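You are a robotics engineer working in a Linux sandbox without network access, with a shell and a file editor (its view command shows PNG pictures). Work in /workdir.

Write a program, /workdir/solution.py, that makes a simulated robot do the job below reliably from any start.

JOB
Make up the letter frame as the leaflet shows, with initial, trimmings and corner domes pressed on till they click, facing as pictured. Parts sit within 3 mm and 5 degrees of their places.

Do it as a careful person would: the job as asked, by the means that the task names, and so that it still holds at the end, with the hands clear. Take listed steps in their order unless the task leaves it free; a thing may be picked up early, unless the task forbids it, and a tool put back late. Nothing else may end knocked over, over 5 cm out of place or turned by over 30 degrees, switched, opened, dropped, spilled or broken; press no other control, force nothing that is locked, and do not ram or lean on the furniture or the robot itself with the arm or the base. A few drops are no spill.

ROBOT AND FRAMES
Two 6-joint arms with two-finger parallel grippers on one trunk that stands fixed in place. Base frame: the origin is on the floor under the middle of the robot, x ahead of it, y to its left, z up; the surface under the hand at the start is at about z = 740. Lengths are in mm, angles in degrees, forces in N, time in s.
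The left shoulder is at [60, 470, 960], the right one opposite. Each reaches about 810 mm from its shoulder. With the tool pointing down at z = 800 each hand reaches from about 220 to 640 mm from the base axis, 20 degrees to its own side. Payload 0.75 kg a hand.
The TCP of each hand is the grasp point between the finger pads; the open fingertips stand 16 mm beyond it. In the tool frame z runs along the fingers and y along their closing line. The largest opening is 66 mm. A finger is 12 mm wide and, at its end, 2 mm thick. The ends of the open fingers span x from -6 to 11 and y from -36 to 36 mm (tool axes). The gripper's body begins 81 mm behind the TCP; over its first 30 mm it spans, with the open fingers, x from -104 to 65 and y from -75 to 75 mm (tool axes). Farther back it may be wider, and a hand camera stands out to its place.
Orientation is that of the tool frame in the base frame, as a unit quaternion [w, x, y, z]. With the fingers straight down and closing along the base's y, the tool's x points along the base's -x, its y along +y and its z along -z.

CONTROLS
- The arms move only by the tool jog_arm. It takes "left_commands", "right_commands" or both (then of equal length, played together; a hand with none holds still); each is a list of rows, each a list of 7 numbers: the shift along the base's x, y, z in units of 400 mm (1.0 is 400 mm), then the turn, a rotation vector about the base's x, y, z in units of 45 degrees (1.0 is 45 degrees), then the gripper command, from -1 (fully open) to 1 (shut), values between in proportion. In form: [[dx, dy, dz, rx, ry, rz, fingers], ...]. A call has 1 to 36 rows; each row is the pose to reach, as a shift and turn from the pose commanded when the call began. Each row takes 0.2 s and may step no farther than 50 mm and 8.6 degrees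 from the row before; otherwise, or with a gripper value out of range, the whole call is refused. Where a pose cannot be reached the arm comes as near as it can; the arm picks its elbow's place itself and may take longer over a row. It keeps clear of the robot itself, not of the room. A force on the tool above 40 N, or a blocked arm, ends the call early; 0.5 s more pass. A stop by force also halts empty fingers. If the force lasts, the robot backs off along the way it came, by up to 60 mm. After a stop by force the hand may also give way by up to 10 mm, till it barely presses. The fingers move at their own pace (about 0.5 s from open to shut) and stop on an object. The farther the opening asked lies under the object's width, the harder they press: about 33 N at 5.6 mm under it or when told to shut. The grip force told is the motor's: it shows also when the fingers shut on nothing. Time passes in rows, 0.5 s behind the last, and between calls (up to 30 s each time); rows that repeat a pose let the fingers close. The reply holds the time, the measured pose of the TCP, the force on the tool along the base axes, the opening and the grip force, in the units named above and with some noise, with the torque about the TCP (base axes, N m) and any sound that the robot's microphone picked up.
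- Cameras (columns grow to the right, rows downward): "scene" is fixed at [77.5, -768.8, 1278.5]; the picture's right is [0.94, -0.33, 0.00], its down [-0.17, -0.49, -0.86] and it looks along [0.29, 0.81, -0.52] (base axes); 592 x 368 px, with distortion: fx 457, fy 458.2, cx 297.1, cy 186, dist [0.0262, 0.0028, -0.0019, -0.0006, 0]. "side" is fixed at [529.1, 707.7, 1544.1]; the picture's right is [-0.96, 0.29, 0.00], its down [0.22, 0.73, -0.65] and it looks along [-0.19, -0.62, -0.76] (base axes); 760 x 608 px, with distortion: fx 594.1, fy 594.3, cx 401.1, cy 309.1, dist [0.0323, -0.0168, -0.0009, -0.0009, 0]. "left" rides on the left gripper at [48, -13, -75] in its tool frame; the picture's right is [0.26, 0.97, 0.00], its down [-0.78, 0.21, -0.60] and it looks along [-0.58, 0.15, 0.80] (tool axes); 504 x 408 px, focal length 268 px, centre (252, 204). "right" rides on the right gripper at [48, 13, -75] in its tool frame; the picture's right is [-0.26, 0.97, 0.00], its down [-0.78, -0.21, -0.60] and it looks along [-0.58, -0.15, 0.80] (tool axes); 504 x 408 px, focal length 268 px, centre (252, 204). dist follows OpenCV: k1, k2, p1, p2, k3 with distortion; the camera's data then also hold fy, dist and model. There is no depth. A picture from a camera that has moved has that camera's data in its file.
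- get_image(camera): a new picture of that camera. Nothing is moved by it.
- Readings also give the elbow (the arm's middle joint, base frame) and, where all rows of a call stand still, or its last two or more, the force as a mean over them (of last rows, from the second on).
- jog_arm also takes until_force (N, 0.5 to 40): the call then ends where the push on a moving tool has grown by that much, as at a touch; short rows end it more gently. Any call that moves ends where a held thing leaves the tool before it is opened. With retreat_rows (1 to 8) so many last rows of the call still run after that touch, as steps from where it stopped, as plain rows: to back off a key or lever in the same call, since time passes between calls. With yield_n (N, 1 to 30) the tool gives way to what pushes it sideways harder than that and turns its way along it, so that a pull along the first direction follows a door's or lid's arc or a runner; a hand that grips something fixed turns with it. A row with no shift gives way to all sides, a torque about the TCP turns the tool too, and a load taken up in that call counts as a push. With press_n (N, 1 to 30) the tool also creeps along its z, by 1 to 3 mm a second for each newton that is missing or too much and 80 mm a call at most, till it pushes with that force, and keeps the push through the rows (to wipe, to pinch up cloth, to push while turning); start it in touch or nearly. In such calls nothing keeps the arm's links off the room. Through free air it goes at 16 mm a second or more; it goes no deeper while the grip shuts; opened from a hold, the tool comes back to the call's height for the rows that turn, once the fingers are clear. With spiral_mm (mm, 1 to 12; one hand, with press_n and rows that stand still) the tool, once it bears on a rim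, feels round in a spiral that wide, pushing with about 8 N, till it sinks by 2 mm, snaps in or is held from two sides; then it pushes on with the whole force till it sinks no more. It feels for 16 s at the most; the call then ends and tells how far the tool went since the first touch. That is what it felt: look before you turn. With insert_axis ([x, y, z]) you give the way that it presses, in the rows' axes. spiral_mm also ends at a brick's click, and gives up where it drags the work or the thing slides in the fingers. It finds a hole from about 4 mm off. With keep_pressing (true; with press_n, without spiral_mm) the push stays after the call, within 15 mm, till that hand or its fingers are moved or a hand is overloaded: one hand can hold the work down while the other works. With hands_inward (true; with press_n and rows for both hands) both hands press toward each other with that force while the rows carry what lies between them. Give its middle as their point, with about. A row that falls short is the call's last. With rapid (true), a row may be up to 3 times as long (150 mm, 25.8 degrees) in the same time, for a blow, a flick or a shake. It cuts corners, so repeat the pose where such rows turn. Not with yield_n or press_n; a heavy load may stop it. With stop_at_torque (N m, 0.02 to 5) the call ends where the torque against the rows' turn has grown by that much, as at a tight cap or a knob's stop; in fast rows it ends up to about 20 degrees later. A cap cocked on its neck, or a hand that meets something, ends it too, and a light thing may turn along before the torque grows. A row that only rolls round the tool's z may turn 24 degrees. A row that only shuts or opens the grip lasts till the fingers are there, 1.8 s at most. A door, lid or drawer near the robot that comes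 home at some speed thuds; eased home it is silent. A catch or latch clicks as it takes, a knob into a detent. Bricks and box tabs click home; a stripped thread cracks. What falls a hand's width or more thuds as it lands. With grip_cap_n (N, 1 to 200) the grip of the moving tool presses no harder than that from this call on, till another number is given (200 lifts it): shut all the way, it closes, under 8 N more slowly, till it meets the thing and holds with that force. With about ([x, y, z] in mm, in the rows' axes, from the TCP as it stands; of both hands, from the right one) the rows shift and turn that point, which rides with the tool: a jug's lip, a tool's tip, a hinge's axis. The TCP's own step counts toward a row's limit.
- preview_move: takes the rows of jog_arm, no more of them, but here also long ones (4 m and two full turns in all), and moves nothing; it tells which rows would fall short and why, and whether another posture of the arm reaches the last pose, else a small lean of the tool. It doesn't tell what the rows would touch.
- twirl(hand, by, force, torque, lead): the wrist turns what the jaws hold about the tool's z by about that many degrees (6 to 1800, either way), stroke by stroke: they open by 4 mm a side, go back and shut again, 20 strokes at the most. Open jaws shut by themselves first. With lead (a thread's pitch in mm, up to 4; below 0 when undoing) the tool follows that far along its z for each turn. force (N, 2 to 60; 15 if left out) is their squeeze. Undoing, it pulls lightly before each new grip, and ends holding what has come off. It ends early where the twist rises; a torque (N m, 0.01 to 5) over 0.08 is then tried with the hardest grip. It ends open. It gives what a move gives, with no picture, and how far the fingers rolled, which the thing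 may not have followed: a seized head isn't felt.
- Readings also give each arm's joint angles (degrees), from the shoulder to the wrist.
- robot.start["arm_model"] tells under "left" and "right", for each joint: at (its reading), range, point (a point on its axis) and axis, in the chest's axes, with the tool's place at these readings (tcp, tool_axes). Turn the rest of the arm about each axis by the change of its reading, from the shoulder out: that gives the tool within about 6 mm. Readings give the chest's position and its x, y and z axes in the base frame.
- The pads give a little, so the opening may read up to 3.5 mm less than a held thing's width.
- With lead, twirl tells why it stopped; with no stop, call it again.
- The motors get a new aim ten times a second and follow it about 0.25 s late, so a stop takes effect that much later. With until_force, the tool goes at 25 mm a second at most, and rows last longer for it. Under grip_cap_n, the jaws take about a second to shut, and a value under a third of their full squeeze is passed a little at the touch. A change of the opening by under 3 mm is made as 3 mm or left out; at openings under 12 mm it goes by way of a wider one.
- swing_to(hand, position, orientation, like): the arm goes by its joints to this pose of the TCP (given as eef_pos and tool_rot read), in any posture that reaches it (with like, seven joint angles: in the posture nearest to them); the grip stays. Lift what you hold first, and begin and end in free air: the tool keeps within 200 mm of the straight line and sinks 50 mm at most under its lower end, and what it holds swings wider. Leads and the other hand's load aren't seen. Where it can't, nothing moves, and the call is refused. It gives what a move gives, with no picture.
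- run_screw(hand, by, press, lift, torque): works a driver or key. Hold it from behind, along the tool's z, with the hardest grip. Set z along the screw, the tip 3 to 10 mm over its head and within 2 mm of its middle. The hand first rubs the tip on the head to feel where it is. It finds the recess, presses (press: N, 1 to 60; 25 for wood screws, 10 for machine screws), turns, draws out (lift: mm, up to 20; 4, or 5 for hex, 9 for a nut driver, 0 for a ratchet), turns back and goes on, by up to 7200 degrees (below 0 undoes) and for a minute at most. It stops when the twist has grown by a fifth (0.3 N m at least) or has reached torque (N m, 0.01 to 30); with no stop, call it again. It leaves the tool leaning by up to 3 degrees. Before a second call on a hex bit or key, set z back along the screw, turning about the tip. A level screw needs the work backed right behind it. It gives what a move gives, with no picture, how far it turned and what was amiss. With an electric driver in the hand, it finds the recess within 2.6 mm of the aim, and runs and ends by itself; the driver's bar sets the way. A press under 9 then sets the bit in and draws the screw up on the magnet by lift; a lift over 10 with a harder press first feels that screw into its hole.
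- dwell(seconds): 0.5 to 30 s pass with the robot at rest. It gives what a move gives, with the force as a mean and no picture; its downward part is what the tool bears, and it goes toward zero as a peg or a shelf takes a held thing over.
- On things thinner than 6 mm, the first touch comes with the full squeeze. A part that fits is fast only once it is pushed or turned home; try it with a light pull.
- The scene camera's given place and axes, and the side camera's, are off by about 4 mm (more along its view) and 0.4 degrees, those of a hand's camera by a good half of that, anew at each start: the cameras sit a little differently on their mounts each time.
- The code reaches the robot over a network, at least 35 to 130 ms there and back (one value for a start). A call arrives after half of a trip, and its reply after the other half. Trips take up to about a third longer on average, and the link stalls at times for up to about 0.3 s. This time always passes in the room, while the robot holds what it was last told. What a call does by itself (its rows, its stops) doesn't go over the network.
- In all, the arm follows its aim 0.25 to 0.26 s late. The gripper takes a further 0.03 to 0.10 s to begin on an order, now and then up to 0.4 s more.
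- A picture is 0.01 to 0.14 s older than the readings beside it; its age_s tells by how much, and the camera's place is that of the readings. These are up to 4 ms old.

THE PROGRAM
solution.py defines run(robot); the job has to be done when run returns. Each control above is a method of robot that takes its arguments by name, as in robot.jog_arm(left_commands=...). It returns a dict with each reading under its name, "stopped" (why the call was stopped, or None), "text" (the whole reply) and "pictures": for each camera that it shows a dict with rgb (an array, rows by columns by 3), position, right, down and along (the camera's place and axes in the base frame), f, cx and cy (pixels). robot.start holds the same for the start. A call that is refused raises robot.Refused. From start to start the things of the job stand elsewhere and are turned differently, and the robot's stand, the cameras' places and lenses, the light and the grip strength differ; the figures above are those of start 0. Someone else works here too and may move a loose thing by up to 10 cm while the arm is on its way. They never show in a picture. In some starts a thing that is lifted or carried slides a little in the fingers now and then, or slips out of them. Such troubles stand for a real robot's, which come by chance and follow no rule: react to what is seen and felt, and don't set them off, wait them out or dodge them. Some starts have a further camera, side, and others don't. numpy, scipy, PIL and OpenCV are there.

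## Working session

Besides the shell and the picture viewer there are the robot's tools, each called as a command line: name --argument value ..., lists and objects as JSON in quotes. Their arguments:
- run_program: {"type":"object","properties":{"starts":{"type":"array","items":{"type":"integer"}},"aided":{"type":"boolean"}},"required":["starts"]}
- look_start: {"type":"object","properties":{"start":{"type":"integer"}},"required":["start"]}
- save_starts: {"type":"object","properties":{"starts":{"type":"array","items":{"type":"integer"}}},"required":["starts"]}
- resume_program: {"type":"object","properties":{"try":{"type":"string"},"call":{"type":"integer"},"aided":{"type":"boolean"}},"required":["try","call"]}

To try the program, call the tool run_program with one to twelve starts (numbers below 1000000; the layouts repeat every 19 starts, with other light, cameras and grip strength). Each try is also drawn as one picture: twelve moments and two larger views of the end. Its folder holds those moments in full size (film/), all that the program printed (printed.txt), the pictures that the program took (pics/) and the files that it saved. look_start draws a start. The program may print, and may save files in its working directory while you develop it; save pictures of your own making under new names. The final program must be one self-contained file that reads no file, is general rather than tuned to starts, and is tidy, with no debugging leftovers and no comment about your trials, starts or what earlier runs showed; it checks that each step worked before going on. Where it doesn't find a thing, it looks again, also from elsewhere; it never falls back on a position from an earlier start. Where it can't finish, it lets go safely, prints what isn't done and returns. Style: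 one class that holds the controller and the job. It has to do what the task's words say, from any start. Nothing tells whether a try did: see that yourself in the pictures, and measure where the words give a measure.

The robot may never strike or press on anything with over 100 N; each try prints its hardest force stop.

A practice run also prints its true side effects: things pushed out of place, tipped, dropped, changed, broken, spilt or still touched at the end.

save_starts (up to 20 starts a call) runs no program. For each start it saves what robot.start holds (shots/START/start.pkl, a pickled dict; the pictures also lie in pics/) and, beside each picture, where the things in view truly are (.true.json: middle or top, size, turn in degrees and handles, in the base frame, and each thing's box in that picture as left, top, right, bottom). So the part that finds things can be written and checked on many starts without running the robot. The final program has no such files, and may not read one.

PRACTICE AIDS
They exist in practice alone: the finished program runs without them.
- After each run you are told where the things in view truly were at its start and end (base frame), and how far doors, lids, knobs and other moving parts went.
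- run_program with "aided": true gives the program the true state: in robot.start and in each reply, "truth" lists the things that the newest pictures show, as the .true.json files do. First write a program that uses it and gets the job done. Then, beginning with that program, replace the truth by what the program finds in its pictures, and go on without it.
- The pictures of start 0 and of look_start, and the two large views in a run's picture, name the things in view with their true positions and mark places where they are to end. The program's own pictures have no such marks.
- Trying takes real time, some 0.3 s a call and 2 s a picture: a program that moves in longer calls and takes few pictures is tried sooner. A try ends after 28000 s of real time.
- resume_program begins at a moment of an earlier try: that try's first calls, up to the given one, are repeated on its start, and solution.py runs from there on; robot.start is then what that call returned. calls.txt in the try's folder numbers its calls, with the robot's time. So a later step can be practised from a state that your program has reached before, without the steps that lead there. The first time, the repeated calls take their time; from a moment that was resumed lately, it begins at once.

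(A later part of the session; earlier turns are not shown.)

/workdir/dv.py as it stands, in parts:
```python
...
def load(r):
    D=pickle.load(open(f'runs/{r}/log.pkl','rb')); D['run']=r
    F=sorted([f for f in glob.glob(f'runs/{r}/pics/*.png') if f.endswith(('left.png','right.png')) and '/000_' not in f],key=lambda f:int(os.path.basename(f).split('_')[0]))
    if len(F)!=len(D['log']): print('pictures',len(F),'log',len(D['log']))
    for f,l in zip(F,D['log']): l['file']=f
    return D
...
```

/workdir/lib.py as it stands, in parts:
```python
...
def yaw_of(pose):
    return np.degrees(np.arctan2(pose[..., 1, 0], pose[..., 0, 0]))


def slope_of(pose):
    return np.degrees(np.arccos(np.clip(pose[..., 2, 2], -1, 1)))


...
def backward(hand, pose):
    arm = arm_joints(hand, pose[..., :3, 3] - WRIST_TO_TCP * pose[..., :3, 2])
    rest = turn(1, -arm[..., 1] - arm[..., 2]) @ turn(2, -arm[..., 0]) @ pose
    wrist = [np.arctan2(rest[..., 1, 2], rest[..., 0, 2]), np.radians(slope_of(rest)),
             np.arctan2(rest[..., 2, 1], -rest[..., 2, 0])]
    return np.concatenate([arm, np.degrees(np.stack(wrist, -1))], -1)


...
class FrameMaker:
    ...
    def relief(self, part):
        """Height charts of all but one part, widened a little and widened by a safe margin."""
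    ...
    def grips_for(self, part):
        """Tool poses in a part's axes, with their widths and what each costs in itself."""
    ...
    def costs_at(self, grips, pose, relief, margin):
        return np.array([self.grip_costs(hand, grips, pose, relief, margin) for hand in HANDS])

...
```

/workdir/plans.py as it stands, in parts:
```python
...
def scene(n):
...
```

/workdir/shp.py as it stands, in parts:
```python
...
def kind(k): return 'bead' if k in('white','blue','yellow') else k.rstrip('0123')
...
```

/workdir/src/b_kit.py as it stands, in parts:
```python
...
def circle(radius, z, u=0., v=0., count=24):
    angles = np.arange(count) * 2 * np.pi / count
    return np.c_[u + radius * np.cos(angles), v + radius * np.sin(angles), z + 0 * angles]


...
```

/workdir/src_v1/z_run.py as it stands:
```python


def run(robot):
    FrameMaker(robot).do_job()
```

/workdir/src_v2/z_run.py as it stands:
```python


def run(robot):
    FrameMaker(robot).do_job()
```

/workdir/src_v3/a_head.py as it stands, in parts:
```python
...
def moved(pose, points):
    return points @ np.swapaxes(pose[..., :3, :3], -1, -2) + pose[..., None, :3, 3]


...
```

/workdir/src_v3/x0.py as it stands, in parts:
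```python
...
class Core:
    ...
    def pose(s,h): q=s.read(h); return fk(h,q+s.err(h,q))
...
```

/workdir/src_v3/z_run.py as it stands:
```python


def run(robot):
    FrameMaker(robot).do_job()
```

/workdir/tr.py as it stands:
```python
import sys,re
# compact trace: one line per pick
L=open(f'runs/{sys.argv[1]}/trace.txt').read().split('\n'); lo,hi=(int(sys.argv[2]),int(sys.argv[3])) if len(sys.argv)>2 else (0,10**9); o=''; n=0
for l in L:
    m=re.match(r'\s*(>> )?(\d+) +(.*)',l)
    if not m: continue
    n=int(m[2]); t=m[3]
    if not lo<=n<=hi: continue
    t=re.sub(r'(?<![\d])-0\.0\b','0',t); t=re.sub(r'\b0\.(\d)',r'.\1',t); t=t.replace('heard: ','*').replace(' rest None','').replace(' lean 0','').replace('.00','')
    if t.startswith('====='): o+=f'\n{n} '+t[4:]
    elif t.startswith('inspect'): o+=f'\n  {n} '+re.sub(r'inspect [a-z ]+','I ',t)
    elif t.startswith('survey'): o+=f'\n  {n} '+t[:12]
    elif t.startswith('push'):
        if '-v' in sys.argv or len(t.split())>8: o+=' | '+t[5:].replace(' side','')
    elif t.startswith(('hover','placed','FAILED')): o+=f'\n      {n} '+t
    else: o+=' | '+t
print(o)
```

```bash
cd /workdir && cat why.py; python3 - <<'E'
from plans import *
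b=scene(6); part=[p for p in b.parts if p.kind.name=='card'][0]; b.riser=part.pose; print(part.pose[:3,3],yaw_of(part.pose),b.board[:3,3])
g=b.grips_for(part); rel=b.relief(part); c=b.costs_at(g,part.pose,rel,14)
for i in np.argsort((c+g.costs).min(0))[:8]: print(c[:,i],g.costs[i],g.poses[i][:3,3],180-slope_of(g.poses[i]), backward('left',part.pose@g.poses[i]).round())
for p in b.parts:
    if p.kind.size>50: print(p.kind.name,p.pose[:3,3],yaw_of(p.pose))
cv2.imwrite('v/a.png',np.uint8(np.clip((rel[0][::-1,::-1]-740)*10,0,255))[200:,300:900])
E
```

```text
from plans import *
def upto(n,idx):
    b=scene(n)
    for i,(name,*pl) in enumerate(STEPS):
        place=flat(*pl); part=min([p for p in b.parts if p.kind.name==name and not p.done],key=lambda p:norm((p.pose-b.board@place)[:2,3]))
        if name=='card': b.riser=part.pose
        if i==idx: return b,part,place
        part.done=True; part.pose=b.board@place
if __name__=='__main__':
    b,part,place=upto(18,17); rel=b.relief(part); g=b.grips_for(part); h='right'
    print((b.board@place)[:3,3])
    for lean in (0,5,10):
      for ht in (3,5):
        best=[]
        for yaw in range(0,360,30):
            pose=b.board@place@shift(z=ht)@turn(0,lean)@turn(2,yaw); T=pose@g.poses; J=backward(h,T); st=strain(J)
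            for k in np.argsort(st)[:8]: best.append((round(st[k],1),J[k].round(1).tolist(),round(180-slope_of(g.poses[k])),round(180-slope_of(T[k])),round(float(b.grip_costs(h,Record(poses=g.poses[k:k+1],widths=g.widths[k:k+1]),pose,rel,6)[0]))))
        best.sort(); print(lean,ht,best[0],best[3],sep='\n    ')
    c=b.costs_at(g,part.pose,rel,14); print(sorted(set((180-slope_of(g.poses[(c<100).any(0)])).round())))
[240. 144. 750.] 9.0 [440.27  68.55 748.  ]
[102.   300.34] 0.0 [-0.  -4.  15.5] 0.0 [-61.  27. 114.  -0.  38.  20.]
[102.   300.64] 0.0625 [-0.   -5.03 15.58] 5.0 [-62.  29. 110.   2.  45.  17.]
[102.07 300.55] 0.027777777777777776 [-0.   -2.94 16.15] 5.0 [-60.  25. 119.  -3.  32.  23.]
[102.   300.21] 0.1111111111111111 [ -0.  -19.   15.5] 0.0 [-62.  29. 111.  -0.  40.  19.]
[102.   300.46] 0.1111111111111111 [-0.  11.  15.5] 0.0 [-61.  25. 118.  -0.  37.  20.]
[102.03 300.43] 0.1388888888888889 [ -0.   -17.94  16.15] 5.0 [-61.  27. 115.  -3.  33.  22.]
[102.   300.76] 0.1736111111111111 [-0.    9.97 15.58] 5.0 [-61.  28. 114.   2.  44.  18.]
[102.   300.53] 0.1736111111111111 [ -0.   -20.03  15.58] 5.0 [-63.  31. 107.   2.  47.  17.]
leaf sprig [ 533.91 -156.39  744.  ] -36.849999999999994
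long moulding [378. 240. 740.] -8.0
short moulding [325. 302. 740.] 0.0
long moulding [370. 368. 740.] 0.0
short moulding [370. 451. 740.] -171.0
card [240. 144. 750.] 9.0
initial [247. -26. 740.] 167.0
```

```bash
cd /workdir && ls shots/6/pics shots/3/pics shots/0/pics; python3 - <<'E'
import cv2,numpy as np,glob,json
ims=[]
for f in ['shots/6/pics/000_scene.png','shots/0/pics/000_side.png']:
    im=cv2.imread(f); j=json.load(open(f[:-4]+'.json')); print({k:j[k] for k in j if k in('position','f')})
    R=np.array([j['right'],j['down'],j['along']]); im=cv2.resize(np.uint8(255*(im/255.)**.6),None,fx=1.6,fy=1.6)
    for z,c in ((740,(0,255,0)),(860,(0,0,255))):
        for x in (185,100):
            P=(np.array([[x,y,z] for y in range(-600,601,20)])-j['position'])@R.T; P=P[P[:,2]>50]; px=(P[:,:2]/P[:,2:]*j['f']+[j['cx'],j['cy']])*1.6
            for p in px: cv2.circle(im,tuple(np.int32(p)),2 if x==185 else 1,c,-1)
    ims.append(im)
w=max(i.shape[1] for i in ims); cv2.imwrite('v/a.png',np.vstack([np.pad(i,((0,0),(0,w-i.shape[1]),(0,0))) for i in ims]))
E
```

```text
shots/0/pics:
000_left.json
000_left.png
000_left.true.json
000_right.json
000_right.png
000_right.true.json
000_scene.json
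000_scene.png
000_scene.true.json
000_side.json
000_side.png
000_side.true.json

shots/3/pics:
000_left.json
000_left.png
000_left.true.json
000_right.json
000_right.png
000_right.true.json
000_scene.json
000_scene.png
000_scene.true.json
000_side.json
000_side.png
000_side.true.json

shots/6/pics:
000_left.json
000_left.png
000_left.true.json
000_right.json
000_right.png
000_right.true.json
000_scene.json
000_scene.png
000_scene.true.json
000_side.json
000_side.png
000_side.true.json
{'position': [223.0, -738.2, 1431.3], 'f': 460.9}
{'position': [529.1, 707.7, 1544.1], 'f': 594.1}
```

View /workdir/v/a.png

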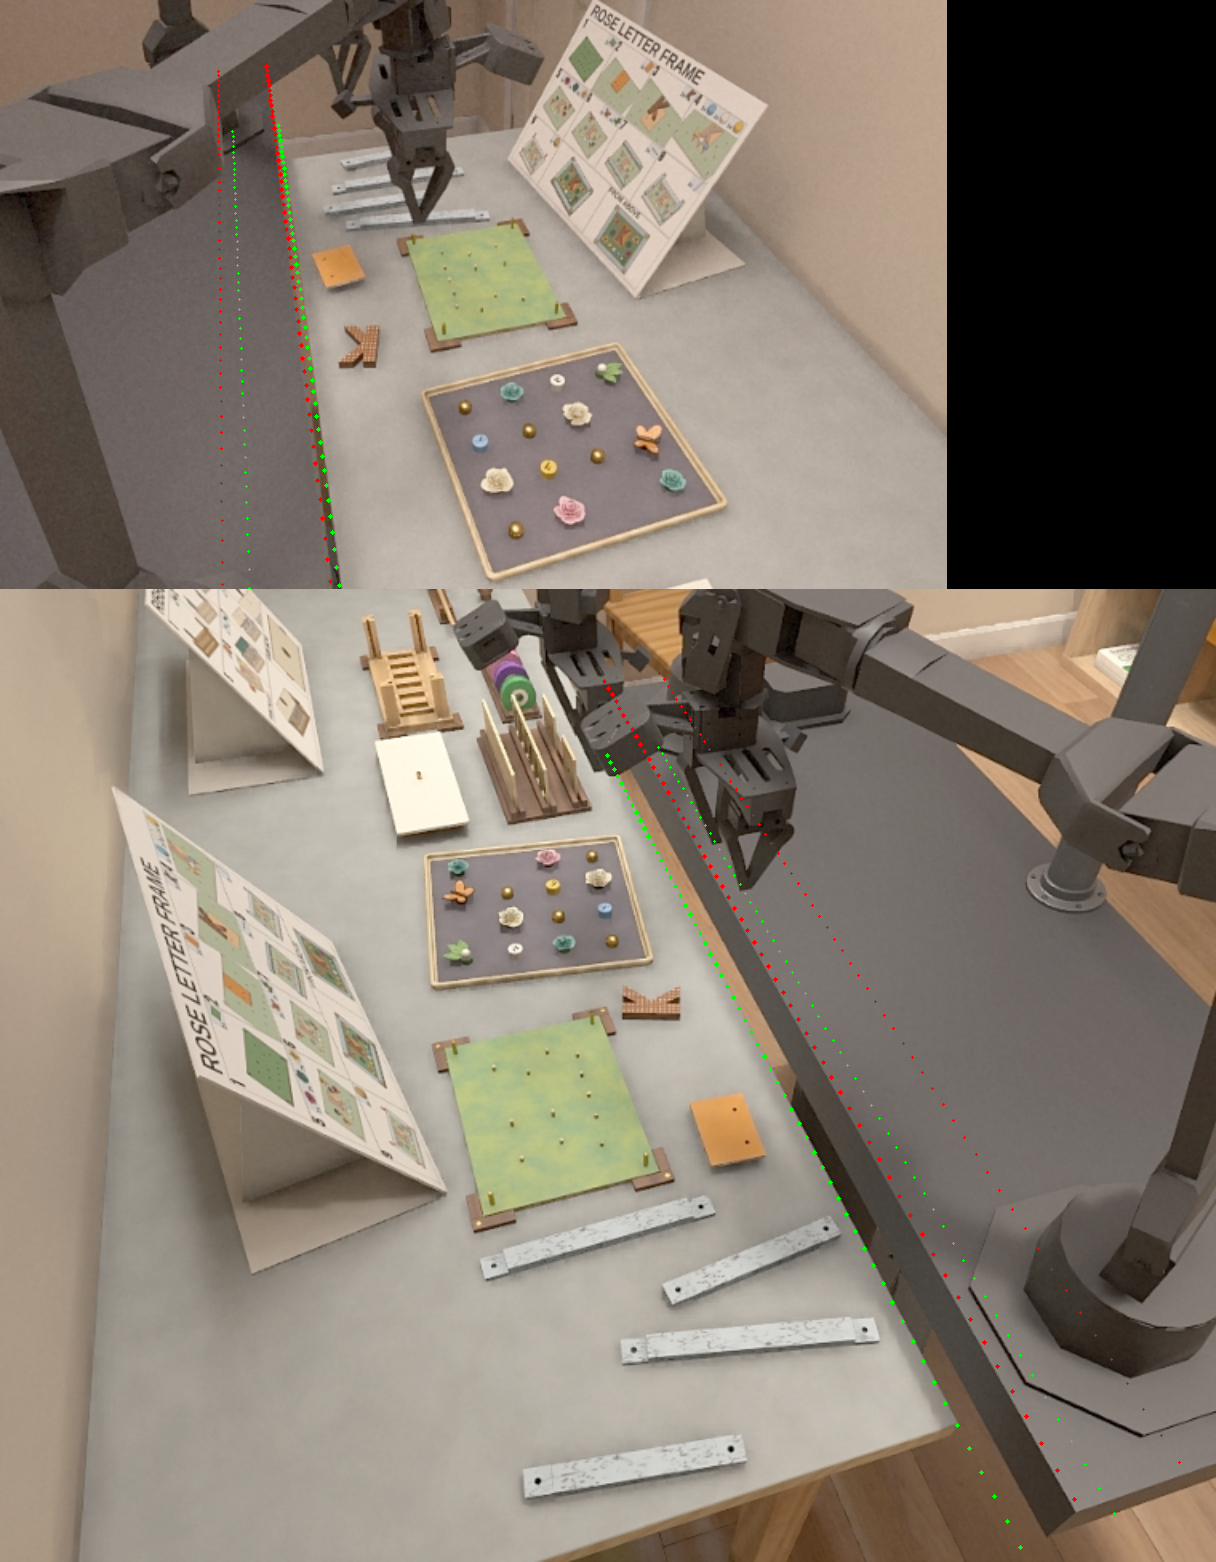

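```bash
cd /workdir && python3 tr.py 022_start25 0 330 | cut -c1-400; python3 tr.py 022_start22 0 260 | cut -c1-400; python3 - <<'E'
from plans import *
for n in range(19):
    b=scene(n); print(n,[(p.kind.name[:5],p.pose[:2,3].round().tolist(),round(yaw_of(p.pose))) for p in b.parts if p.kind.size>50 and moved(p.pose,p.kind.corners)[:,0].min()<260])
E
grep -n "body = " src_v1/a_head.py src_v2/a_head.py; grep -n "185" src_v1/*.py src_v2/*.py
```

```text
 | left 12 rms .32 [1.6 -.5 .2 -3.6 -.4 1.0 0 .5 -.5 -.9 -1.0 .0] [.2 1.1 3.1 .1 -.2 -.2] | right 12 rms .28 [-1.0 -.2 .6 .1 -.8 1.1 .0 -.4 .2 .5 .0 .0] [.4 1.0 2.5 .0 -.1 .1] | board [440.3 68.5 747.9] -90.04
  201 survey False
  233 survey True 
233 = card [.0 18.0] cpu 61
  238 I .37 .86 [241.2 141.8 750.0] 8.83 [-2.8 -2.2] | plan left 102.06 tilt 5 rest (lean  False)
      238 FAILED no grip brings the card to its place
238 = initial [.0 18.0] cpu 63
  241 I .63 .67 [249.1 -27.7 740.0] 166.81 [-.9 -1.7] | plan left 1.24 tilt 30 rest (lean  False) | above left .59 [0 .9] .17 | rise 12.08
  268 I .63 .68 [249.2 -27.9 740.0] 166.82 [.2 -.1] | askew .65 [249.2 -27.8 739.6] .26 -.50
  278 I .63 .77 [248.9 -28.4 740.0] 166.72 [-.3 -.5]
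  278 I .37 .60 [250.3 -27.7 740.0] 166.58 [1.1 .1] | truth () | plan left 3.05 tilt 20 rest (lean  False) | above left .64 [.1 .6] .17 | rise -.40 | shut 25.90 .82 [1.0 -.2] -2.46
      315 hover .85 [0 .0] .17 .12 25.90 | at [-.6 1.5 1.2] | *snap | -3.8/4 -6.9/4 -7.2/8 -7.4/10 -8.1/13 -8.2/4 [-.3 .8] | set 0 0 .13 1 | unsure .54 [.7 .6 0] -.01
 | left 12 rms .34 [1.3 .6 .0 -1.0 4.0 -.8 .0 .2 -.2 .9 1.1 .0] [2.8 1.1 -.6 -.1 -.2 -.1] | right 12 rms .23 [.4 -.4 .3 -.6 .7 1.2 0 .5 -.7 -.1 -.3 0] [3.1 .7 -3.9 -.2 0 .1] | board [429.8 72.2 747.7] -89.36
  174 survey True 
174 = card [.0 18.0] cpu 46
  178 I .76 .87 [244.6 106.4 750.0] -27.51 [.6 .4] | plan left 5.10 tilt 20 rest ([244.6 106.4 750.0] -89.36) | above left .92 [-.1 -.4] .08 | rise 7.56
  212 I .74 .88 [244.5 105.1 750.0] -27.45 [-.2 -1.3] | askew .74 [244.5 105.4 749.6] .28 -.65
  222 I .83 .86 [244.3 105.5 750.0] -27.20 [-.2 .4]
  222 I .79 .82 [239.3 102.6 750.0] -27.60 [-5.2 -2.5] | truth () | plan left 5.21 tilt 15 rest ([244.5 105.1 750.0] -89.36) | above left .86 [0 .2] .04 | rise 7.26
0 [('short', [295.0, 308.0], 7), ('long ', [326.0, 381.0], 168), ('card', [265.0, 158.0], -4), ('initi', [283.0, -49.0], -108)]
1 [('initi', [284.0, -64.0], 5)]
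2 []
3 [('long ', [349.0, 239.0], 171), ('short', [317.0, 425.0], -5), ('card', [253.0, 106.0], -28), ('initi', [241.0, -18.0], 146)]
4 []
5 []
6 [('short', [325.0, 302.0], 0), ('long ', [370.0, 368.0], 0), ('card', [240.0, 144.0], 9), ('initi', [247.0, -26.0], 167)]
7 []
8 []
9 []
10 [('initi', [280.0, -68.0], 179)]
11 []
12 [('long ', [330.0, 274.0], -6), ('card', [267.0, 70.0], 16), ('initi', [294.0, -78.0], 25)]
13 [('long ', [347.0, 152.0], -5), ('short', [333.0, 323.0], -173), ('card', [291.0, -28.0], -8)]
14 []
15 []
16 []
17 []
18 []
src_v1/a_head.py:191:    body = [*product((-34, 34), (-75, -38, 0, 38, 75), (-81, -111)), *product((-104, -70), (-32, 32), (-95, -140))]
src_v2/a_head.py:196:    body = [*product((-34, 34), (-75, -38, 0, 38, 75), (-81, -111)), *product((-104, -70), (-32, 32), (-95, -140))]
```

```bash
cd /workdir && python3 - <<'E'
import cv2,numpy as np,glob,json
ims=[]
for f in sorted(glob.glob('shots/*/pics/000_s*.png')):
    j=json.load(open(f[:-4]+'.json')); R=np.array([j['right'],j['down'],j['along']])
    def pr(P):
        P=(np.array(P,float)-j['position'])@R.T
        K=np.array([[j['f'],0,j['cx']],[0,j.get('fy',j['f']),j['cy']],[0,0,1]])
        return cv2.projectPoints(P[:,None],np.zeros(3),np.zeros(3),K,np.array(j.get('dist',[0]*5),float))[0][:,0]
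    im=cv2.imread(f); c=pr([[175,140,830]])[0]
    if not(30<c[0]<im.shape[1]-30 and 30<c[1]<im.shape[0]-30): continue
    z=4; M=np.array([[z,0,120-z*c[0]],[0,z,120-z*c[1]]]); t=cv2.warpAffine(np.uint8(255*(im/255.)**.5),M,(240,240),flags=cv2.INTER_CUBIC)
    for (x,h),col in (((185,860),(0,0,255)),((165,833),(0,255,0)),((165,780),(255,0,0))):
        for p in pr([[x,y,h] for y in range(0,300,15)]): cv2.circle(t,tuple(np.int32(M@np.r_[p-.5,1])),1,col,-1)
    cv2.putText(t,f.split('/')[1]+' '+str(np.int32(j['position'])),(2,12),0,.4,(0,255,255)); ims.append(t)
ims=ims[:20]+[ims[0]*0]*(-len(ims[:20])%5)
cv2.imwrite('v/a.png',np.vstack([np.hstack(ims[i:i+5]) for i in range(0,len(ims),5)]))
E
```

```text
(no output)
```

View /workdir/v/a.png

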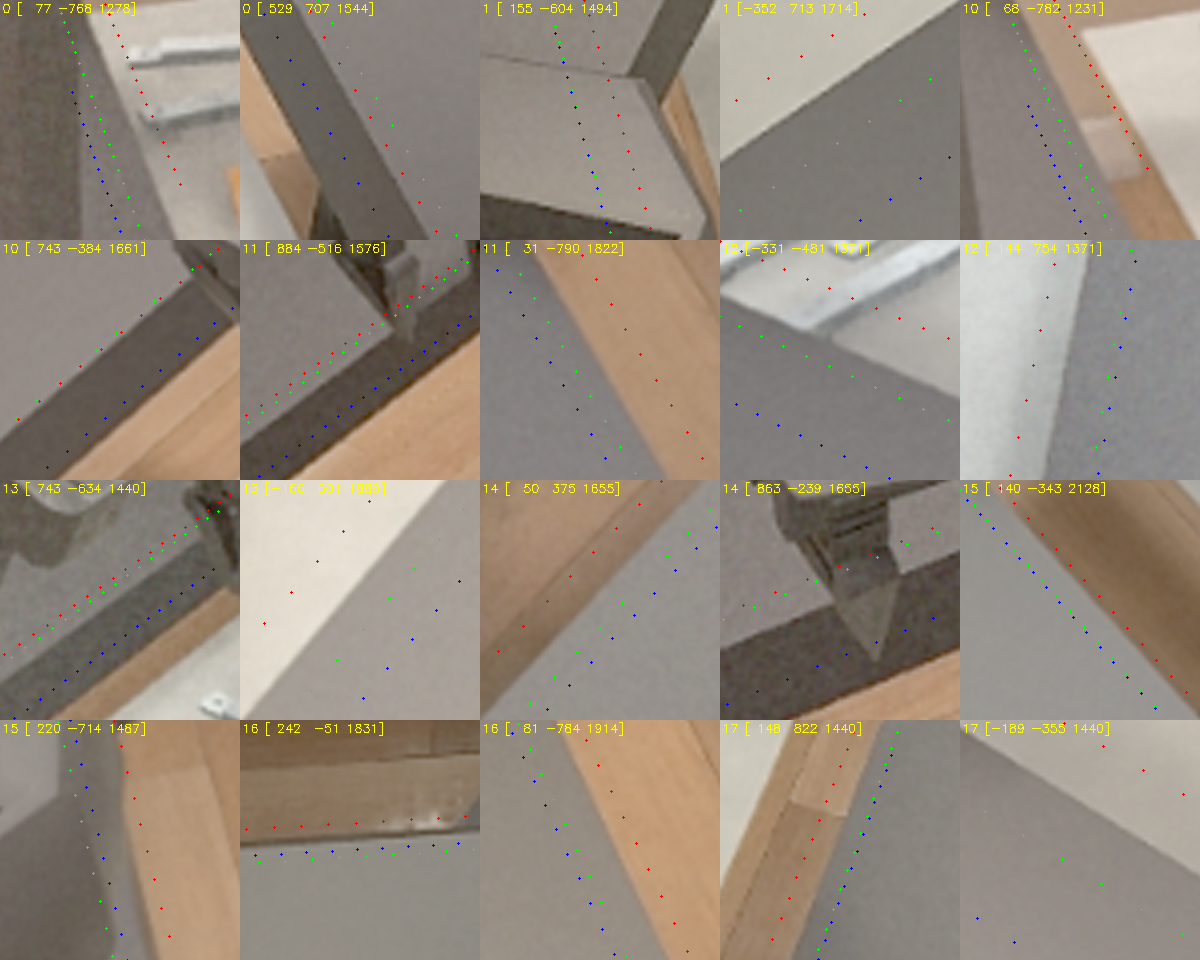

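```bash
cd /workdir && wc -l src/*.py && cat mk.sh && grep -n "185" src/*.py
```

```text
   199 src/a_head.py
   205 src/b_kit.py
   358 src/c_vision.py
   323 src/d_motion.py
    76 src/dev.py
    29 src/e10.py
     4 src/e11.py
     5 src/e12.py
    23 src/e13.py
    39 src/e14.py
    32 src/e15.py
    34 src/e7.py
     8 src/e8.py
    17 src/e9.py
   597 src/e_job.py
    95 src/x0.py
    55 src/x1.py
     4 src/z_run.py
  2103 total
#!/bin/bash
# mk.sh [experiment]: builds solution.py
cd /workdir/src
if [ -z "$1" ]; then cat a_head.py b_kit.py c_vision.py d_motion.py e_job.py z_run.py > ../solution.py
else cat a_head.py b_kit.py c_vision.py d_motion.py $(ls e_job.py 2>/dev/null) dev.py $1 > ../solution.py; fi
cat a_head.py b_kit.py c_vision.py d_motion.py $(ls e_job.py 2>/dev/null) > ../lib.py
src/e_job.py:158:        chart = np.float32(TABLE_TOP + np.maximum.reduce([(x - leaflet) / .47, 120 * (x < 185),
```

```bash
cd /workdir && cat src/a_head.py src/b_kit.py
```

```text
"""Makes up the rose letter frame with two soft arms and their hand cameras.

The arms are first calibrated on the pegs of the board. Each part is then found by its colour,
measured by fitting its outline, gripped, measured again in the fingers, set on its peg and
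pressed home. Lengths are in mm, angles in degrees, forces in N; poses are 4 x 4 matrices.
"""
from itertools import product
from types import SimpleNamespace as Record

import cv2
import numpy as np
from scipy.optimize import least_squares
from scipy.spatial import ConvexHull
from scipy.spatial.transform import Rotation


# ---------------------------------------------------------------- geometry

def turn(axis, degrees):
    """Pose(s) turned about the x, y or z axis (0, 1, 2)."""
    angle = np.radians(degrees)
    pose = np.broadcast_to(np.eye(4), np.shape(angle) + (4, 4)).copy()
    i, j = (axis + 1) % 3, (axis + 2) % 3
    pose[..., i, i] = pose[..., j, j] = np.cos(angle)
    pose[..., j, i], pose[..., i, j] = np.sin(angle), -np.sin(angle)
    return pose


def shift(x=0., y=0., z=0.):
    """Pose(s) moved without a turn."""
    offset = np.stack(np.broadcast_arrays(x, y, z), -1)
    pose = np.broadcast_to(np.eye(4), offset.shape[:-1] + (4, 4)).copy()
    pose[..., :3, 3] = offset
    return pose


def screw(step):
    """Pose from a shift and a rotation vector, six numbers in all."""
    pose = shift(*step[:3])
    pose[:3, :3] = cv2.Rodrigues(np.radians(np.array(step[3:], float)))[0]
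    return pose


def rotation_between(start, end):
    """Rotation vector, in the outer axes, that turns one pose into the other."""
    matrix = end[..., :3, :3] @ np.swapaxes(start[..., :3, :3], -1, -2)
    return Rotation.from_matrix(matrix).as_rotvec(degrees=True)


def moved(pose, points):
    return points @ np.swapaxes(pose[..., :3, :3], -1, -2) + pose[..., None, :3, 3]


def spot_of(pose, point):
    return pose[..., :3, :3] @ np.array(point, float) + pose[..., :3, 3]


def flat(x, y, z, yaw):
    return shift(x, y, z) @ turn(2, yaw)


def yaw_of(pose):
    return np.degrees(np.arctan2(pose[..., 1, 0], pose[..., 0, 0]))


def slope_of(pose):
    return np.degrees(np.arccos(np.clip(pose[..., 2, 2], -1, 1)))


def wrapped(degrees, period=360):
    return (degrees + period / 2) % period - period / 2


inverse = np.linalg.inv
norm = np.linalg.norm


# ---------------------------------------------------------------- the robot

HANDS = ('left', 'right')
SIDE = {'left': 1, 'right': -1}
SHOULDER = {'left': np.array([60., 470, 960]), 'right': np.array([60., -470, 960])}
JOINT_SIGNS = {'left': np.array([-1, 1, 1, -1, 1, -1]), 'right': np.ones(6)}
ELBOW_OFFSET, LINK, WRIST_TO_TCP = 59.55, 300., 199.7
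STIFFNESS = np.array([6e3, 6e3, 7e3, 2e3, 2e3, 2e3])    # N mm for each degree of lag
FULL_OPENING = 66.
JOINT_CEILING = np.array([175, 69.9, 178, 175, 126, 175])
TOUCH_GIVE = .2    # how far the fingertips seem to sink into what they touch
PINCH = np.array([4., 0., 12.])    # the spot between the pads that holds a part, in tool axes
OPEN_TIPS = np.array([[3.3, 33, 16.5], [3.3, -33, 16.5]])
CAMERA_MOUNT = {hand: shift(48, -13 * SIDE[hand], -75) @ turn(2, 90 - 15 * SIDE[hand])
                @ turn(0, -36.47) for hand in HANDS}
# Spread of an arm's unknowns: each joint's offset, sag and run-out; the camera's shift and turn.
ERROR_SPREAD = np.repeat([3., 3., .6, 2.2, 5., .3], [6, 6, 12, 2, 1, 3])


def joint_frames(hand, joints):
    """Frames of the six joints and, last, of the tool."""
    waist = shift(*SHOULDER[hand]) @ turn(2, joints[..., 0])
    upper = waist @ turn(1, joints[..., 1])
    fore = upper @ shift(ELBOW_OFFSET, 0, LINK) @ turn(1, joints[..., 2])
    roll = fore @ shift(z=LINK) @ turn(2, joints[..., 3])
    wrist = roll @ turn(1, joints[..., 4])
    spin = wrist @ turn(2, joints[..., 5])
    return waist, upper, fore, roll, wrist, spin, spin @ shift(z=WRIST_TO_TCP)


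def forward(hand, joints):
    return joint_frames(hand, joints)[-1]


def jacobian(hand, joints, point=(0, 0, 0)):
    """Shift (per radian) and turn of a tool point with each joint."""
    *frames, tool = joint_frames(hand, joints)
    tip = spot_of(tool, point)
    axes = [frame[..., :3, axis] for frame, axis in zip(frames, (2, 1, 1, 2, 1, 2))]
    return np.stack([np.concatenate([np.cross(axis, tip - frame[..., :3, 3]), axis], -1)
                     for frame, axis in zip(frames, axes)], -1)


def arm_joints(hand, wrist):
    """Waist, shoulder and elbow for a place of the wrist; a stretched arm if out of reach."""
    x, y, z = np.moveaxis(wrist - SHOULDER[hand], -1, 0)
    upper, radius = np.hypot(LINK, ELBOW_OFFSET), np.hypot(x, y)
    span = np.clip(np.hypot(radius, z), 10, upper + LINK - 1e-3)
    line = np.arctan2(radius, z)
    shoulder = line - np.arccos((upper ** 2 + span ** 2 - LINK ** 2) / (2 * upper * span))
    shoulder = shoulder - np.arctan2(ELBOW_OFFSET, LINK)
    forearm = line + np.arccos((LINK ** 2 + span ** 2 - upper ** 2) / (2 * LINK * span))
    return np.degrees(np.stack([np.arctan2(y, x), shoulder, forearm - shoulder], -1))


def backward(hand, pose):
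    arm = arm_joints(hand, pose[..., :3, 3] - WRIST_TO_TCP * pose[..., :3, 2])
    rest = turn(1, -arm[..., 1] - arm[..., 2]) @ turn(2, -arm[..., 0]) @ pose
    wrist = [np.arctan2(rest[..., 1, 2], rest[..., 0, 2]), np.radians(slope_of(rest)),
             np.arctan2(rest[..., 2, 1], -rest[..., 2, 0])]
    return np.concatenate([arm, np.degrees(np.stack(wrist, -1))], -1)


def joint_error(hand, joints, errors):
    """How far the joints truly lie from their readings."""
    offset, sag, sine, cosine = errors[:24].reshape(4, 6)
    load, angles = jacobian(hand, joints)[..., 2, :] / 1000, np.radians(joints)
    return offset + sag * load + sine * np.sin(angles) + cosine * np.cos(angles)


def camera_mount(hand, errors):
    return CAMERA_MOUNT[hand] @ screw(errors[24:])


def camera_pose(hand, joints, errors):
    return forward(hand, joints + joint_error(hand, joints, errors)) @ camera_mount(hand, errors)


def play_of_joints(hand, joints):
    """Middle and half width of the band in which friction holds a joint off its command."""
    friction = np.zeros_like(joints) + [.17, .3, .3, .22, .22, .22]
    friction[..., 1] += .0016 * abs(jacobian(hand, joints)[..., 2, 1])
    return friction * [0, -1, 0, 0, 0, 0] - [0, .45, .25, .03, .17, .03], friction


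def strain(joints):
    """Cost of a posture; over 100 it is past a joint's limit or has a straight wrist."""
    value = np.concatenate([joints[..., [1]], -joints[..., [2, 4]], abs(joints[..., 3:])], -1)
    easy, limit = np.array([[54, -40, -36, 110, 105, 140], [68.5, -17, -14, 155, 121, 167]])
    share = np.maximum(value - easy, 0) / (limit - easy)
    return (2 * share ** 2 + np.where(share < 1.09, 6 * share ** 12, 100 * share)).sum(-1)


def pointing(heading, tilt):
    """Tool pose about the pinch: fingers tilted from straight down toward a heading."""
    return turn(2, heading) @ turn(1, 180 - np.asarray(tilt, float)) @ shift(*-PINCH)


def pinch_frame(tool):
    """Level axes at a tool's pinch: x along its heading, y along the fingers' closing line."""
    return flat(*spot_of(tool, PINCH), yaw_of(tool @ turn(2, 90)) - 90)


def tip_drop(tilt):
    """How far the lowest corner of the fingertips lies under the pinch."""
    return 4.5 * np.cos(np.radians(tilt)) + np.sin(np.radians(tilt)) * np.where(tilt > 0, 4.2, -5.6)


def finger_points(opening, side):
    """Points on one finger, from its tip up to its carriage, in tool axes."""
    depths = np.array([0, 4, 9, 15, 22, 30, 42, 57.])
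    blade = [(8.2 + .255 * d - across * (9.8 + .385 * d), opening / 2 + out * (1.5 + .3 * d), 16.5 - d)
             for d, across, out in product(depths, (0, .5, 1), (0, 1))]
    carriage = list(product((-10, 31.5), opening / 2 + np.array([0, 15, 30]), (-42, -62)))
    return np.array(blade + carriage) * [1, side, 1]


def hand_points(hand, opening):
    """Points on the fingers, the gripper's body, the block on its back and the camera."""
    body = [*product((-34, 34), (-75, -38, 0, 38, 75), (-81, -111)), *product((-104, -70), (-32, 32), (-95, -140))]
    camera = [(x, y - 13 * SIDE[hand], z) for x, z in ((55, -69), (65, -83), (41, -80)) for y in (-11, 0, 11)]
    return np.vstack([finger_points(opening, 1), finger_points(opening, -1), body, camera])


# ---------------------------------------------------------------- the kit
# Board axes: u to the right and v away from the robot, from the middle of its top face.
# A part's axes are those of the board once it faces as pictured, from the middle of its underside.

def circle(radius, z, u=0., v=0., count=24):
    angles = np.arange(count) * 2 * np.pi / count
    return np.c_[u + radius * np.cos(angles), v + radius * np.sin(angles), z + 0 * angles]


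def lathe(*profile, u=0., v=0.):
    return np.vstack([circle(radius, z, u, v) for radius, z in profile])


def ball(radius, z, v=0.):
    return lathe(*[(radius * np.cos(a), z + radius * np.sin(a)) for a in np.radians(range(-60, 90, 20))], v=v)


def level_loop(corners, z):
    return np.c_[np.array(corners, float), np.full(len(corners), z)]


def prism(corners, low, high):
    return np.vstack([level_loop(corners, low), level_loop(corners, high)])


def oblong(left, right, half_width):
    return [(left, -half_width), (right, -half_width), (right, half_width), (left, half_width)]


def shape_of(solids, sheets=(), marks=(), tops=()):
    """Convex solids and thin sheets make up the silhouette; marks (loops) and tops (solids) lie on it."""
    return Record(solids=list(solids), sheets=list(sheets), marks=list(marks), tops=list(tops), edges=None)


def rose_shape(radii, heights, bud):
    rim = circle(np.array(radii), np.array(heights), count=len(radii))
    return shape_of([lathe((7.5, 0), (7.5, 8)), lathe(*bud, u=-.5)], [rim])


def moulding_shape(length, lap):
    """A strip with a hole in each half-lapped end; lap gives the heights of those ends."""
    end = length / 2
    steps = np.linspace(22 - end, end - 22, 5)
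    body = [prism(oblong(left, right, 11), 0, 12) for left, right in zip(steps, steps[1:])]
    laps = [prism(oblong(side * end, side * (end - 22), 11), *lap) for side in (1, -1)]
    top = end if lap[1] == 12 else end - 22
    holes = [circle(2.8, lap[1], side * (end - 11)) for side in (1, -1)]
    return shape_of(body + laps, marks=[level_loop(oblong(-top, top, 11), 12)] + holes)


LARGE_ROSE = rose_shape(
    [16.6, 15.8, 15.5, 16.3, 16.4, 16.3, 16.6, 16.6, 15, 12.8, 14.6, 15.2, 15.8, 16.1, 16.3, 16.1, 15.3, 13.8, 13.6, 15,
     16.5, 17.6, 18.4, 19, 18.7, 18, 16.1, 15.4, 15.7, 15.7, 15.5, 15.2, 15.1, 14.3, 14, 16.1, 17.2, 17.9, 17.9, 17.3],
    [13.4, 13.1, 11.8, 10.8, 10.9, 12.5, 14.4, 14.9, 13.9, 12.6, 12.4, 13.3, 13.8, 13.5, 12.9, 12.7, 12.5, 11.9, 11.3, 11.4,
     11.5, 11.7, 12.5, 13.1, 13, 12.9, 12.4, 11.9, 12.8, 14.2, 15.1, 15.2, 15.2, 14.5, 12.3, 11.1, 12.6, 14.2, 14.4, 13.7],
    [(12, 17.3), (5, 21)])
MEDIUM_ROSE = rose_shape(
    [14.4, 15.7, 16.4, 16.4, 16, 15.6, 14.7, 14.8, 16, 16.2, 15.7, 14.7, 13.9, 13.3, 12.2, 12.9, 14.3, 15.3, 16.2, 17,
     17.1, 16.3, 14.9, 12.8, 13.4, 15.4, 16.9, 17.1, 16.6, 16.3, 16.1, 14.7, 13.9, 15.2, 16, 16.3, 16.4, 16.2, 15.2, 13.9],
    [11.1, 11.7, 12.5, 12.9, 12.9, 13, 12.5, 11.1, 11.1, 11.7, 11.9, 11.9, 11.9, 12.1, 11.8, 10.7, 10.6, 11.5, 12.5, 13.3,
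     13.8, 13.8, 13.4, 12.6, 11.6, 11.4, 12.1, 12.9, 13.6, 14, 13.9, 13, 11.7, 11.9, 12.5, 12.6, 12.5, 12.3, 12, 11.6],
    [(9.3, 18), (3, 19.5)])
SMALL_ROSE = rose_shape(
    [12.2, 10.9, 12.4, 13.5, 13.9, 13.7, 13.5, 13.4, 13, 11.9, 10.5, 11.7, 13.2, 14.1, 14.3, 14, 13.4, 12.7, 11.9, 12.2,
     13.2, 13.7, 13.9, 13.8, 13.3, 12.4, 13.6, 14.1, 13.8, 13.9, 14.1, 14, 13.7, 12.3, 11.9, 12.9, 13.2, 13.3, 13.3, 13],
    [12.2, 11.8, 11.3, 11.3, 11.3, 11.6, 12.4, 13, 12.7, 11.7, 10.9, 11.1, 12, 12.9, 13.3, 13.6, 13.6, 13.6, 13.2, 12.4,
     12, 12.2, 12.5, 12.6, 12.4, 12, 11.5, 11.6, 11.6, 11.3, 11.4, 12, 12.4, 11.9, 11, 10.9, 11, 11.2, 11.6, 12],
    [(10, 15.5), (6, 18.5)])
LEAF = np.array([(2, 5.1, 9.4), (5.6, 12.3, 10.3), (10.2, 15.3, 11.1), (16.7, 16.6, 11.9), (21.9, 17.1, 12.5),
                 (19.5, 10.3, 11.6), (16.5, 5.5, 11.4), (19.9, 4.5, 13.2)])
SPRIG = shape_of([lathe((7.4, 0), (7.4, 9)), ball(5.7, 12.2)],
                 [np.vstack([LEAF, (27.4, 0, 14.7), LEAF[::-1] * [1, -1, 1]])], tops=[ball(5.7, 12.2)])
WING, *PEARLS = [np.c_[loop, 9.8 + .32 * np.array(loop)[:, 0]] for loop in [
    [(3, 5.3), (5.3, 10.1), (9.7, 12.8), (13.7, 14.3), (17.3, 14.2), (19.3, 12.2), (19.3, 9.4), (17.6, 5.8), (13.7, 2.8),
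     (8.4, -.4), (11.6, -3.8), (14.1, -7.4), (13.9, -10.6), (11.5, -12.2), (8, -11.4), (4.3, -9), (3.1, -6.1)],
    *[circle(1.1, 0, u, v)[:, :2] for u, v in ((12.4, 11.1), (15.8, 11.6), (16.3, 8), (10.9, -9))]]]
BUTTERFLY = shape_of([lathe((7.3, 0), (7.3, 9)), np.vstack([ball(2.3, 11.1, 12.5), ball(1.5, 11.1, -10.1)])],
                     [WING, WING * [-1, 1, 1]], [loop * [side, 1, 1] for loop in [WING] + PEARLS for side in (1, -1)])
BEAD_TOP = 11.8
BEAD = shape_of([lathe((8.7, 0), (8.8, 10.3), (7.6, BEAD_TOP))])
DOME = shape_of([lathe((8, 0), (8, 8), (7, 10.5), (4.1, 12.2), (1, 13))])
CARD = shape_of([prism(oblong(-29, 29, 42), 0, 4)], marks=[circle(2.4, 4, -15, v) for v in (22, -22)])
K_ARM = np.array([(-7.4, 0), (-1.6, 0), (23.7, 34), (5, 34), (-7.4, 17)])
INITIAL = shape_of([prism(part, 0, 12) for part in (oblong(-23.7, -7.4, 34), K_ARM, K_ARM * [1, -1])])
LETTER_PRINTS = """
|                     |                     |    .....            |
|    .+++             |                     |    .###+.    .++.   |
|    .##+             |                     |     +##+      ++.   |
|    .##+             |     ......+++.      |     .##+      +.    |
|    .##+             |    ...    .+#++     |      ###.    .+     |
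|    .##+             |    ..      +###.    |      +##+    +.     |
|    .##+             |            .###.    |      +##+   .+      |
|    .##+             |            .###.    |      .###.  +.      |
|    .##+     .+..    |            .###.    |      .###. .+       |
|    .##+     .+.     |            .###.    |       +##+ ..       |
|    .##+     ..      |      ......+###.    |       .###++        |
|    .##+    ..       |    .+++.   .###.    |       .+###.        |
|    .##+   ..        |   .##+.    .###.    |        +##+         |
|    .##+  .++        |   +##+     .###.    |        .##.         |
|    .##+..+##.       |  .###+     .###+    |         #+          |
|    .###+..##+.      |  .###+     .###+    |         +.          |
|    .##+.  .##+      |  .###+     .###+    |        ..           |
|    .+#+    +##.     |   +###.    .###+    |        +.           |
|    .##+    .##+     |   .+##+.....+##+.   |  .    ..            |
|    .##+     +##+    |    ..++..   .....   |  +.  ..             |
|    .+#+.    +##+.   |                     |  .+++.              |
|     ....    .....   |                     |                     |
|                     |                     |                     |"""    # in cells of 0.5 mm
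LETTERS = {letter: np.float32([[' .+#'.index(cell) for cell in row.split('|')[column]]
                               for row in LETTER_PRINTS.splitlines()[1:]]) for column, letter in enumerate('kay', 1)}


def kind_of(name, shape, tint, leeway, grips, **traits):
    """A sort of part. A grip is a spot (u, v), its width, its headings, its tilts and a toll.

    The tint is its colour against the board's green, within a leeway. It looks the same after a
    turn by its period, is gripped with the fingertips so far over its underside (clearance), with
    at most this squeeze, may swivel so far in that grip, and is pressed at one of its crowns. The pegs
    that take it stand so high; it may go on to them leaning about the x axis of its hinge.
    """
    corners = np.vstack(shape.solids + shape.sheets)
    usual = dict(period=360, clearance=2., squeeze=22, swivel=3, clicks=True, peg=7, letter=None, leans=[0],
                 hinge=np.eye(4), crowns=[(0, 0, corners[:, 2].max())], size=2 * norm(corners[:, :2], axis=1).max())
    return Record(name=name, shape=shape, corners=corners, tint=np.array(tint), leeway=np.array(leeway),
                  grips=grips, **{**usual, **traits})


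ALL_ROUND, TILTS = range(0, 360, 10), range(-25, 66, 5)


def round_kind(name, shape, width, tint, leeway, **traits):
    return kind_of(name, shape, tint, leeway, [((0, 0), width, ALL_ROUND, TILTS, 0)], **traits)


def moulding_kind(name, length, lap):
    grips = [((share * length, 0), 21.5, (0, 180), TILTS, 0) for share in (-.38, -.3, -.2, -.1, 0, .1, .2, .3, .38)]
    return kind_of(name, moulding_shape(length, lap), (.115, .57, .03), (.035, .045, .4), grips,
                   period=180, squeeze=30, clicks=False, peg=19 - lap[0], leans=range(-28, 29, 4),
                   hinge=shift(z=lap[0]), crowns=[(side * (length / 2 - 30), 0, 12) for side in (1, -1)])


KINDS = {kind.name: kind for kind in [
    kind_of('card', CARD, (.615, -.335, -.15), (.08, .15, .35),
            [((0, v), 57.5, (90, 270), TILTS, 0) for v in range(-30, 31, 15)], clearance=-1., squeeze=12, clicks=False,
            peg=11, leans=range(0, 13, 4), hinge=flat(-15, 0, 0, -90), crowns=[(-15, 10, 4), (-15, -10, 4)]),
    kind_of('initial', INITIAL, (.53, .215, -.54), (.12, .1, .35), 
            [((-10.5, 0), 25.5, (90, 270), TILTS, 0), ((-8.5, 22.6), 38, (53, 233), TILTS, 3),
             ((-8.5, -22.6), 38, (127, 307), TILTS, 3)], squeeze=30, crowns=[(-15, 0, 12)]),
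    moulding_kind('long moulding', 230, (0, 6)),
    moulding_kind('short moulding', 180, (6, 12)),
    kind_of('butterfly', BUTTERFLY, (.71, -.39, -.5), (.1, .25, .35),
            [((0, 1.5), 25.5, (0, 180), TILTS, 0), ((0, 1.5), 37, (90, 270), TILTS, 2),
             ((2.5, 1), 38, (130, 310), TILTS, 12), ((-2.5, 1), 38, (50, 230), TILTS, 12)], crowns=[(0, 0, 13)]),
    kind_of('leaf sprig', SPRIG, (-.075, -.105, -.31), (.05, .08, .3),
            [((-4, 0), 14, [0], range(10, 41, 5), 0), ((-4, 0), 14, [0], (0, 45), 6),
             ((10, 0), 35, (90, 270), TILTS, 15)], clearance=1., swivel=.01),
    round_kind('small rose', SMALL_ROSE, 21.5, (-.28, .445, -.67), (.15, .08, .5)),
    round_kind('medium rose', MEDIUM_ROSE, 23.5, (.6, .575, -.6), (.17, .08, .5)),
    round_kind('large rose', LARGE_ROSE, 27, (.28, .24, -.25), (.07, .12, .4)),
    round_kind('blue bead', BEAD, 17, (-.085, .735, -.08), (.08, .08, .35), squeeze=30, swivel=.01, letter='y'),
    round_kind('white bead', BEAD, 17, (.2, .475, .22), (.06, .08, .25), squeeze=30, swivel=.01, letter='a'),
    round_kind('yellow bead', BEAD, 17, (.33, -.05, .04), (.09, .3, .2), squeeze=30, swivel=.01, letter='k'),
    round_kind('corner dome', DOME, 15, (.45, -.25, -.62), (.1, .25, .4), squeeze=30, swivel=.01, period=0,
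               leans=(0, 5, 10))]}

# The leaflet's steps: each part's place (u, v, height, turn) on the board.
STEPS = [('card', 0, 18, 0, 0), ('initial', 0, 18, 4, 0),
         ('yellow bead', -30, -47, 0, 0), ('white bead', 0, -47, 0, 0), ('blue bead', 30, -47, 0, 0),
         ('large rose', 67, 43, 0, 0), ('small rose', 50, 8, 0, 0), ('medium rose', 74, -19, 0, 0),
         ('small rose', -52, -4, 0, 0), ('large rose', -67, -43, 0, 0),
         ('butterfly', -62, 40, 0, 0), ('leaf sprig', 59, -50, 0, 0),
         ('long moulding', 0, 79, 0, 0), ('long moulding', 0, -79, 0, 0),
         ('short moulding', -104, 0, 0, 90), ('short moulding', 104, 0, 0, 90),
         *[('corner dome', u, v, 12, 0) for v in (79, -79) for u in (-104, 104)]]
TABLE_TOP, TRAY_FLOOR, BOARD_TOP, RISER_TOP = 740., 744., 748., 750.
BOARD_SIZE = (230, 180)
PEGS = np.array([(u, v, 4) for _, u, v, _, _ in STEPS[2:12]] + [(-15, 40, 5.9), (-15, -4, 5.9)])    # their middles
PINS = [(u, v) for _, u, v, _, _ in STEPS[-4:]]
TRAY = kind_of('tray', shape_of([prism(oblong(-115, 115, 125), 0, 0)]), (.245, .585, -.76), (.05, .06, .35), [],
               period=180)
TRAY_RIM = shape_of([prism(oblong(-126, 126, 136), 0, 9)])
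RISER = shape_of([prism(oblong(-20, 20, 32), -10, -2)])
TABLE = shape_of([prism([(-425, -245), (600, -245), (600, 240), (-425, 240)], -48, -8)])
BOARD = shape_of([prism(oblong(-115, 115, 90), -8, 0)])
HOLDERS = shape_of([prism(np.sign(pin) * np.array(oblong(88, 134, 23)) + [0, 1.08 * pin[1]], -8, -1) for pin in PINS])
PIN_IN_HOLE = shape_of([lathe((3.2, 0), (3.2, .05)), lathe((2.5, 0), (2.5, 6), (1.5, 7))])
BACKGROUNDS = np.array([(0, 0, 0), (.165, .505, -.15), TRAY.tint])    # tints of board, table and tray
CARRY_HEIGHT = 44    # over the board; clears everything that lies on the table
MAP_CORNER, MAP_SIZE = np.array([150., -700.]), np.array([640, 1400])


def peg_shape(u, v, height, radius=2.):
    return shape_of([lathe((radius, 0), (radius, height - radius), (.3 * radius, height), u=u, v=v)])


def joined(shapes, poses):
    return shape_of(*[[moved(pose, piece) for shape, pose in zip(shapes, poses) for piece in getattr(shape, sort)]
                      for sort in ('solids', 'sheets', 'marks', 'tops')])


NEARBY = shift([0, 1.5, -1.5, 0, 0], [0, 0, 0, 1.5, -1.5])    # where a fit is started from
# Offsets, along and across the hand's heading, at which a hole is felt for.
SEARCH = [(0, 0), (1.7, 0), (-1.7, 0), (.5, 1.7), (.5, -1.7), (3.4, 0), (-3.4, 0)]
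```

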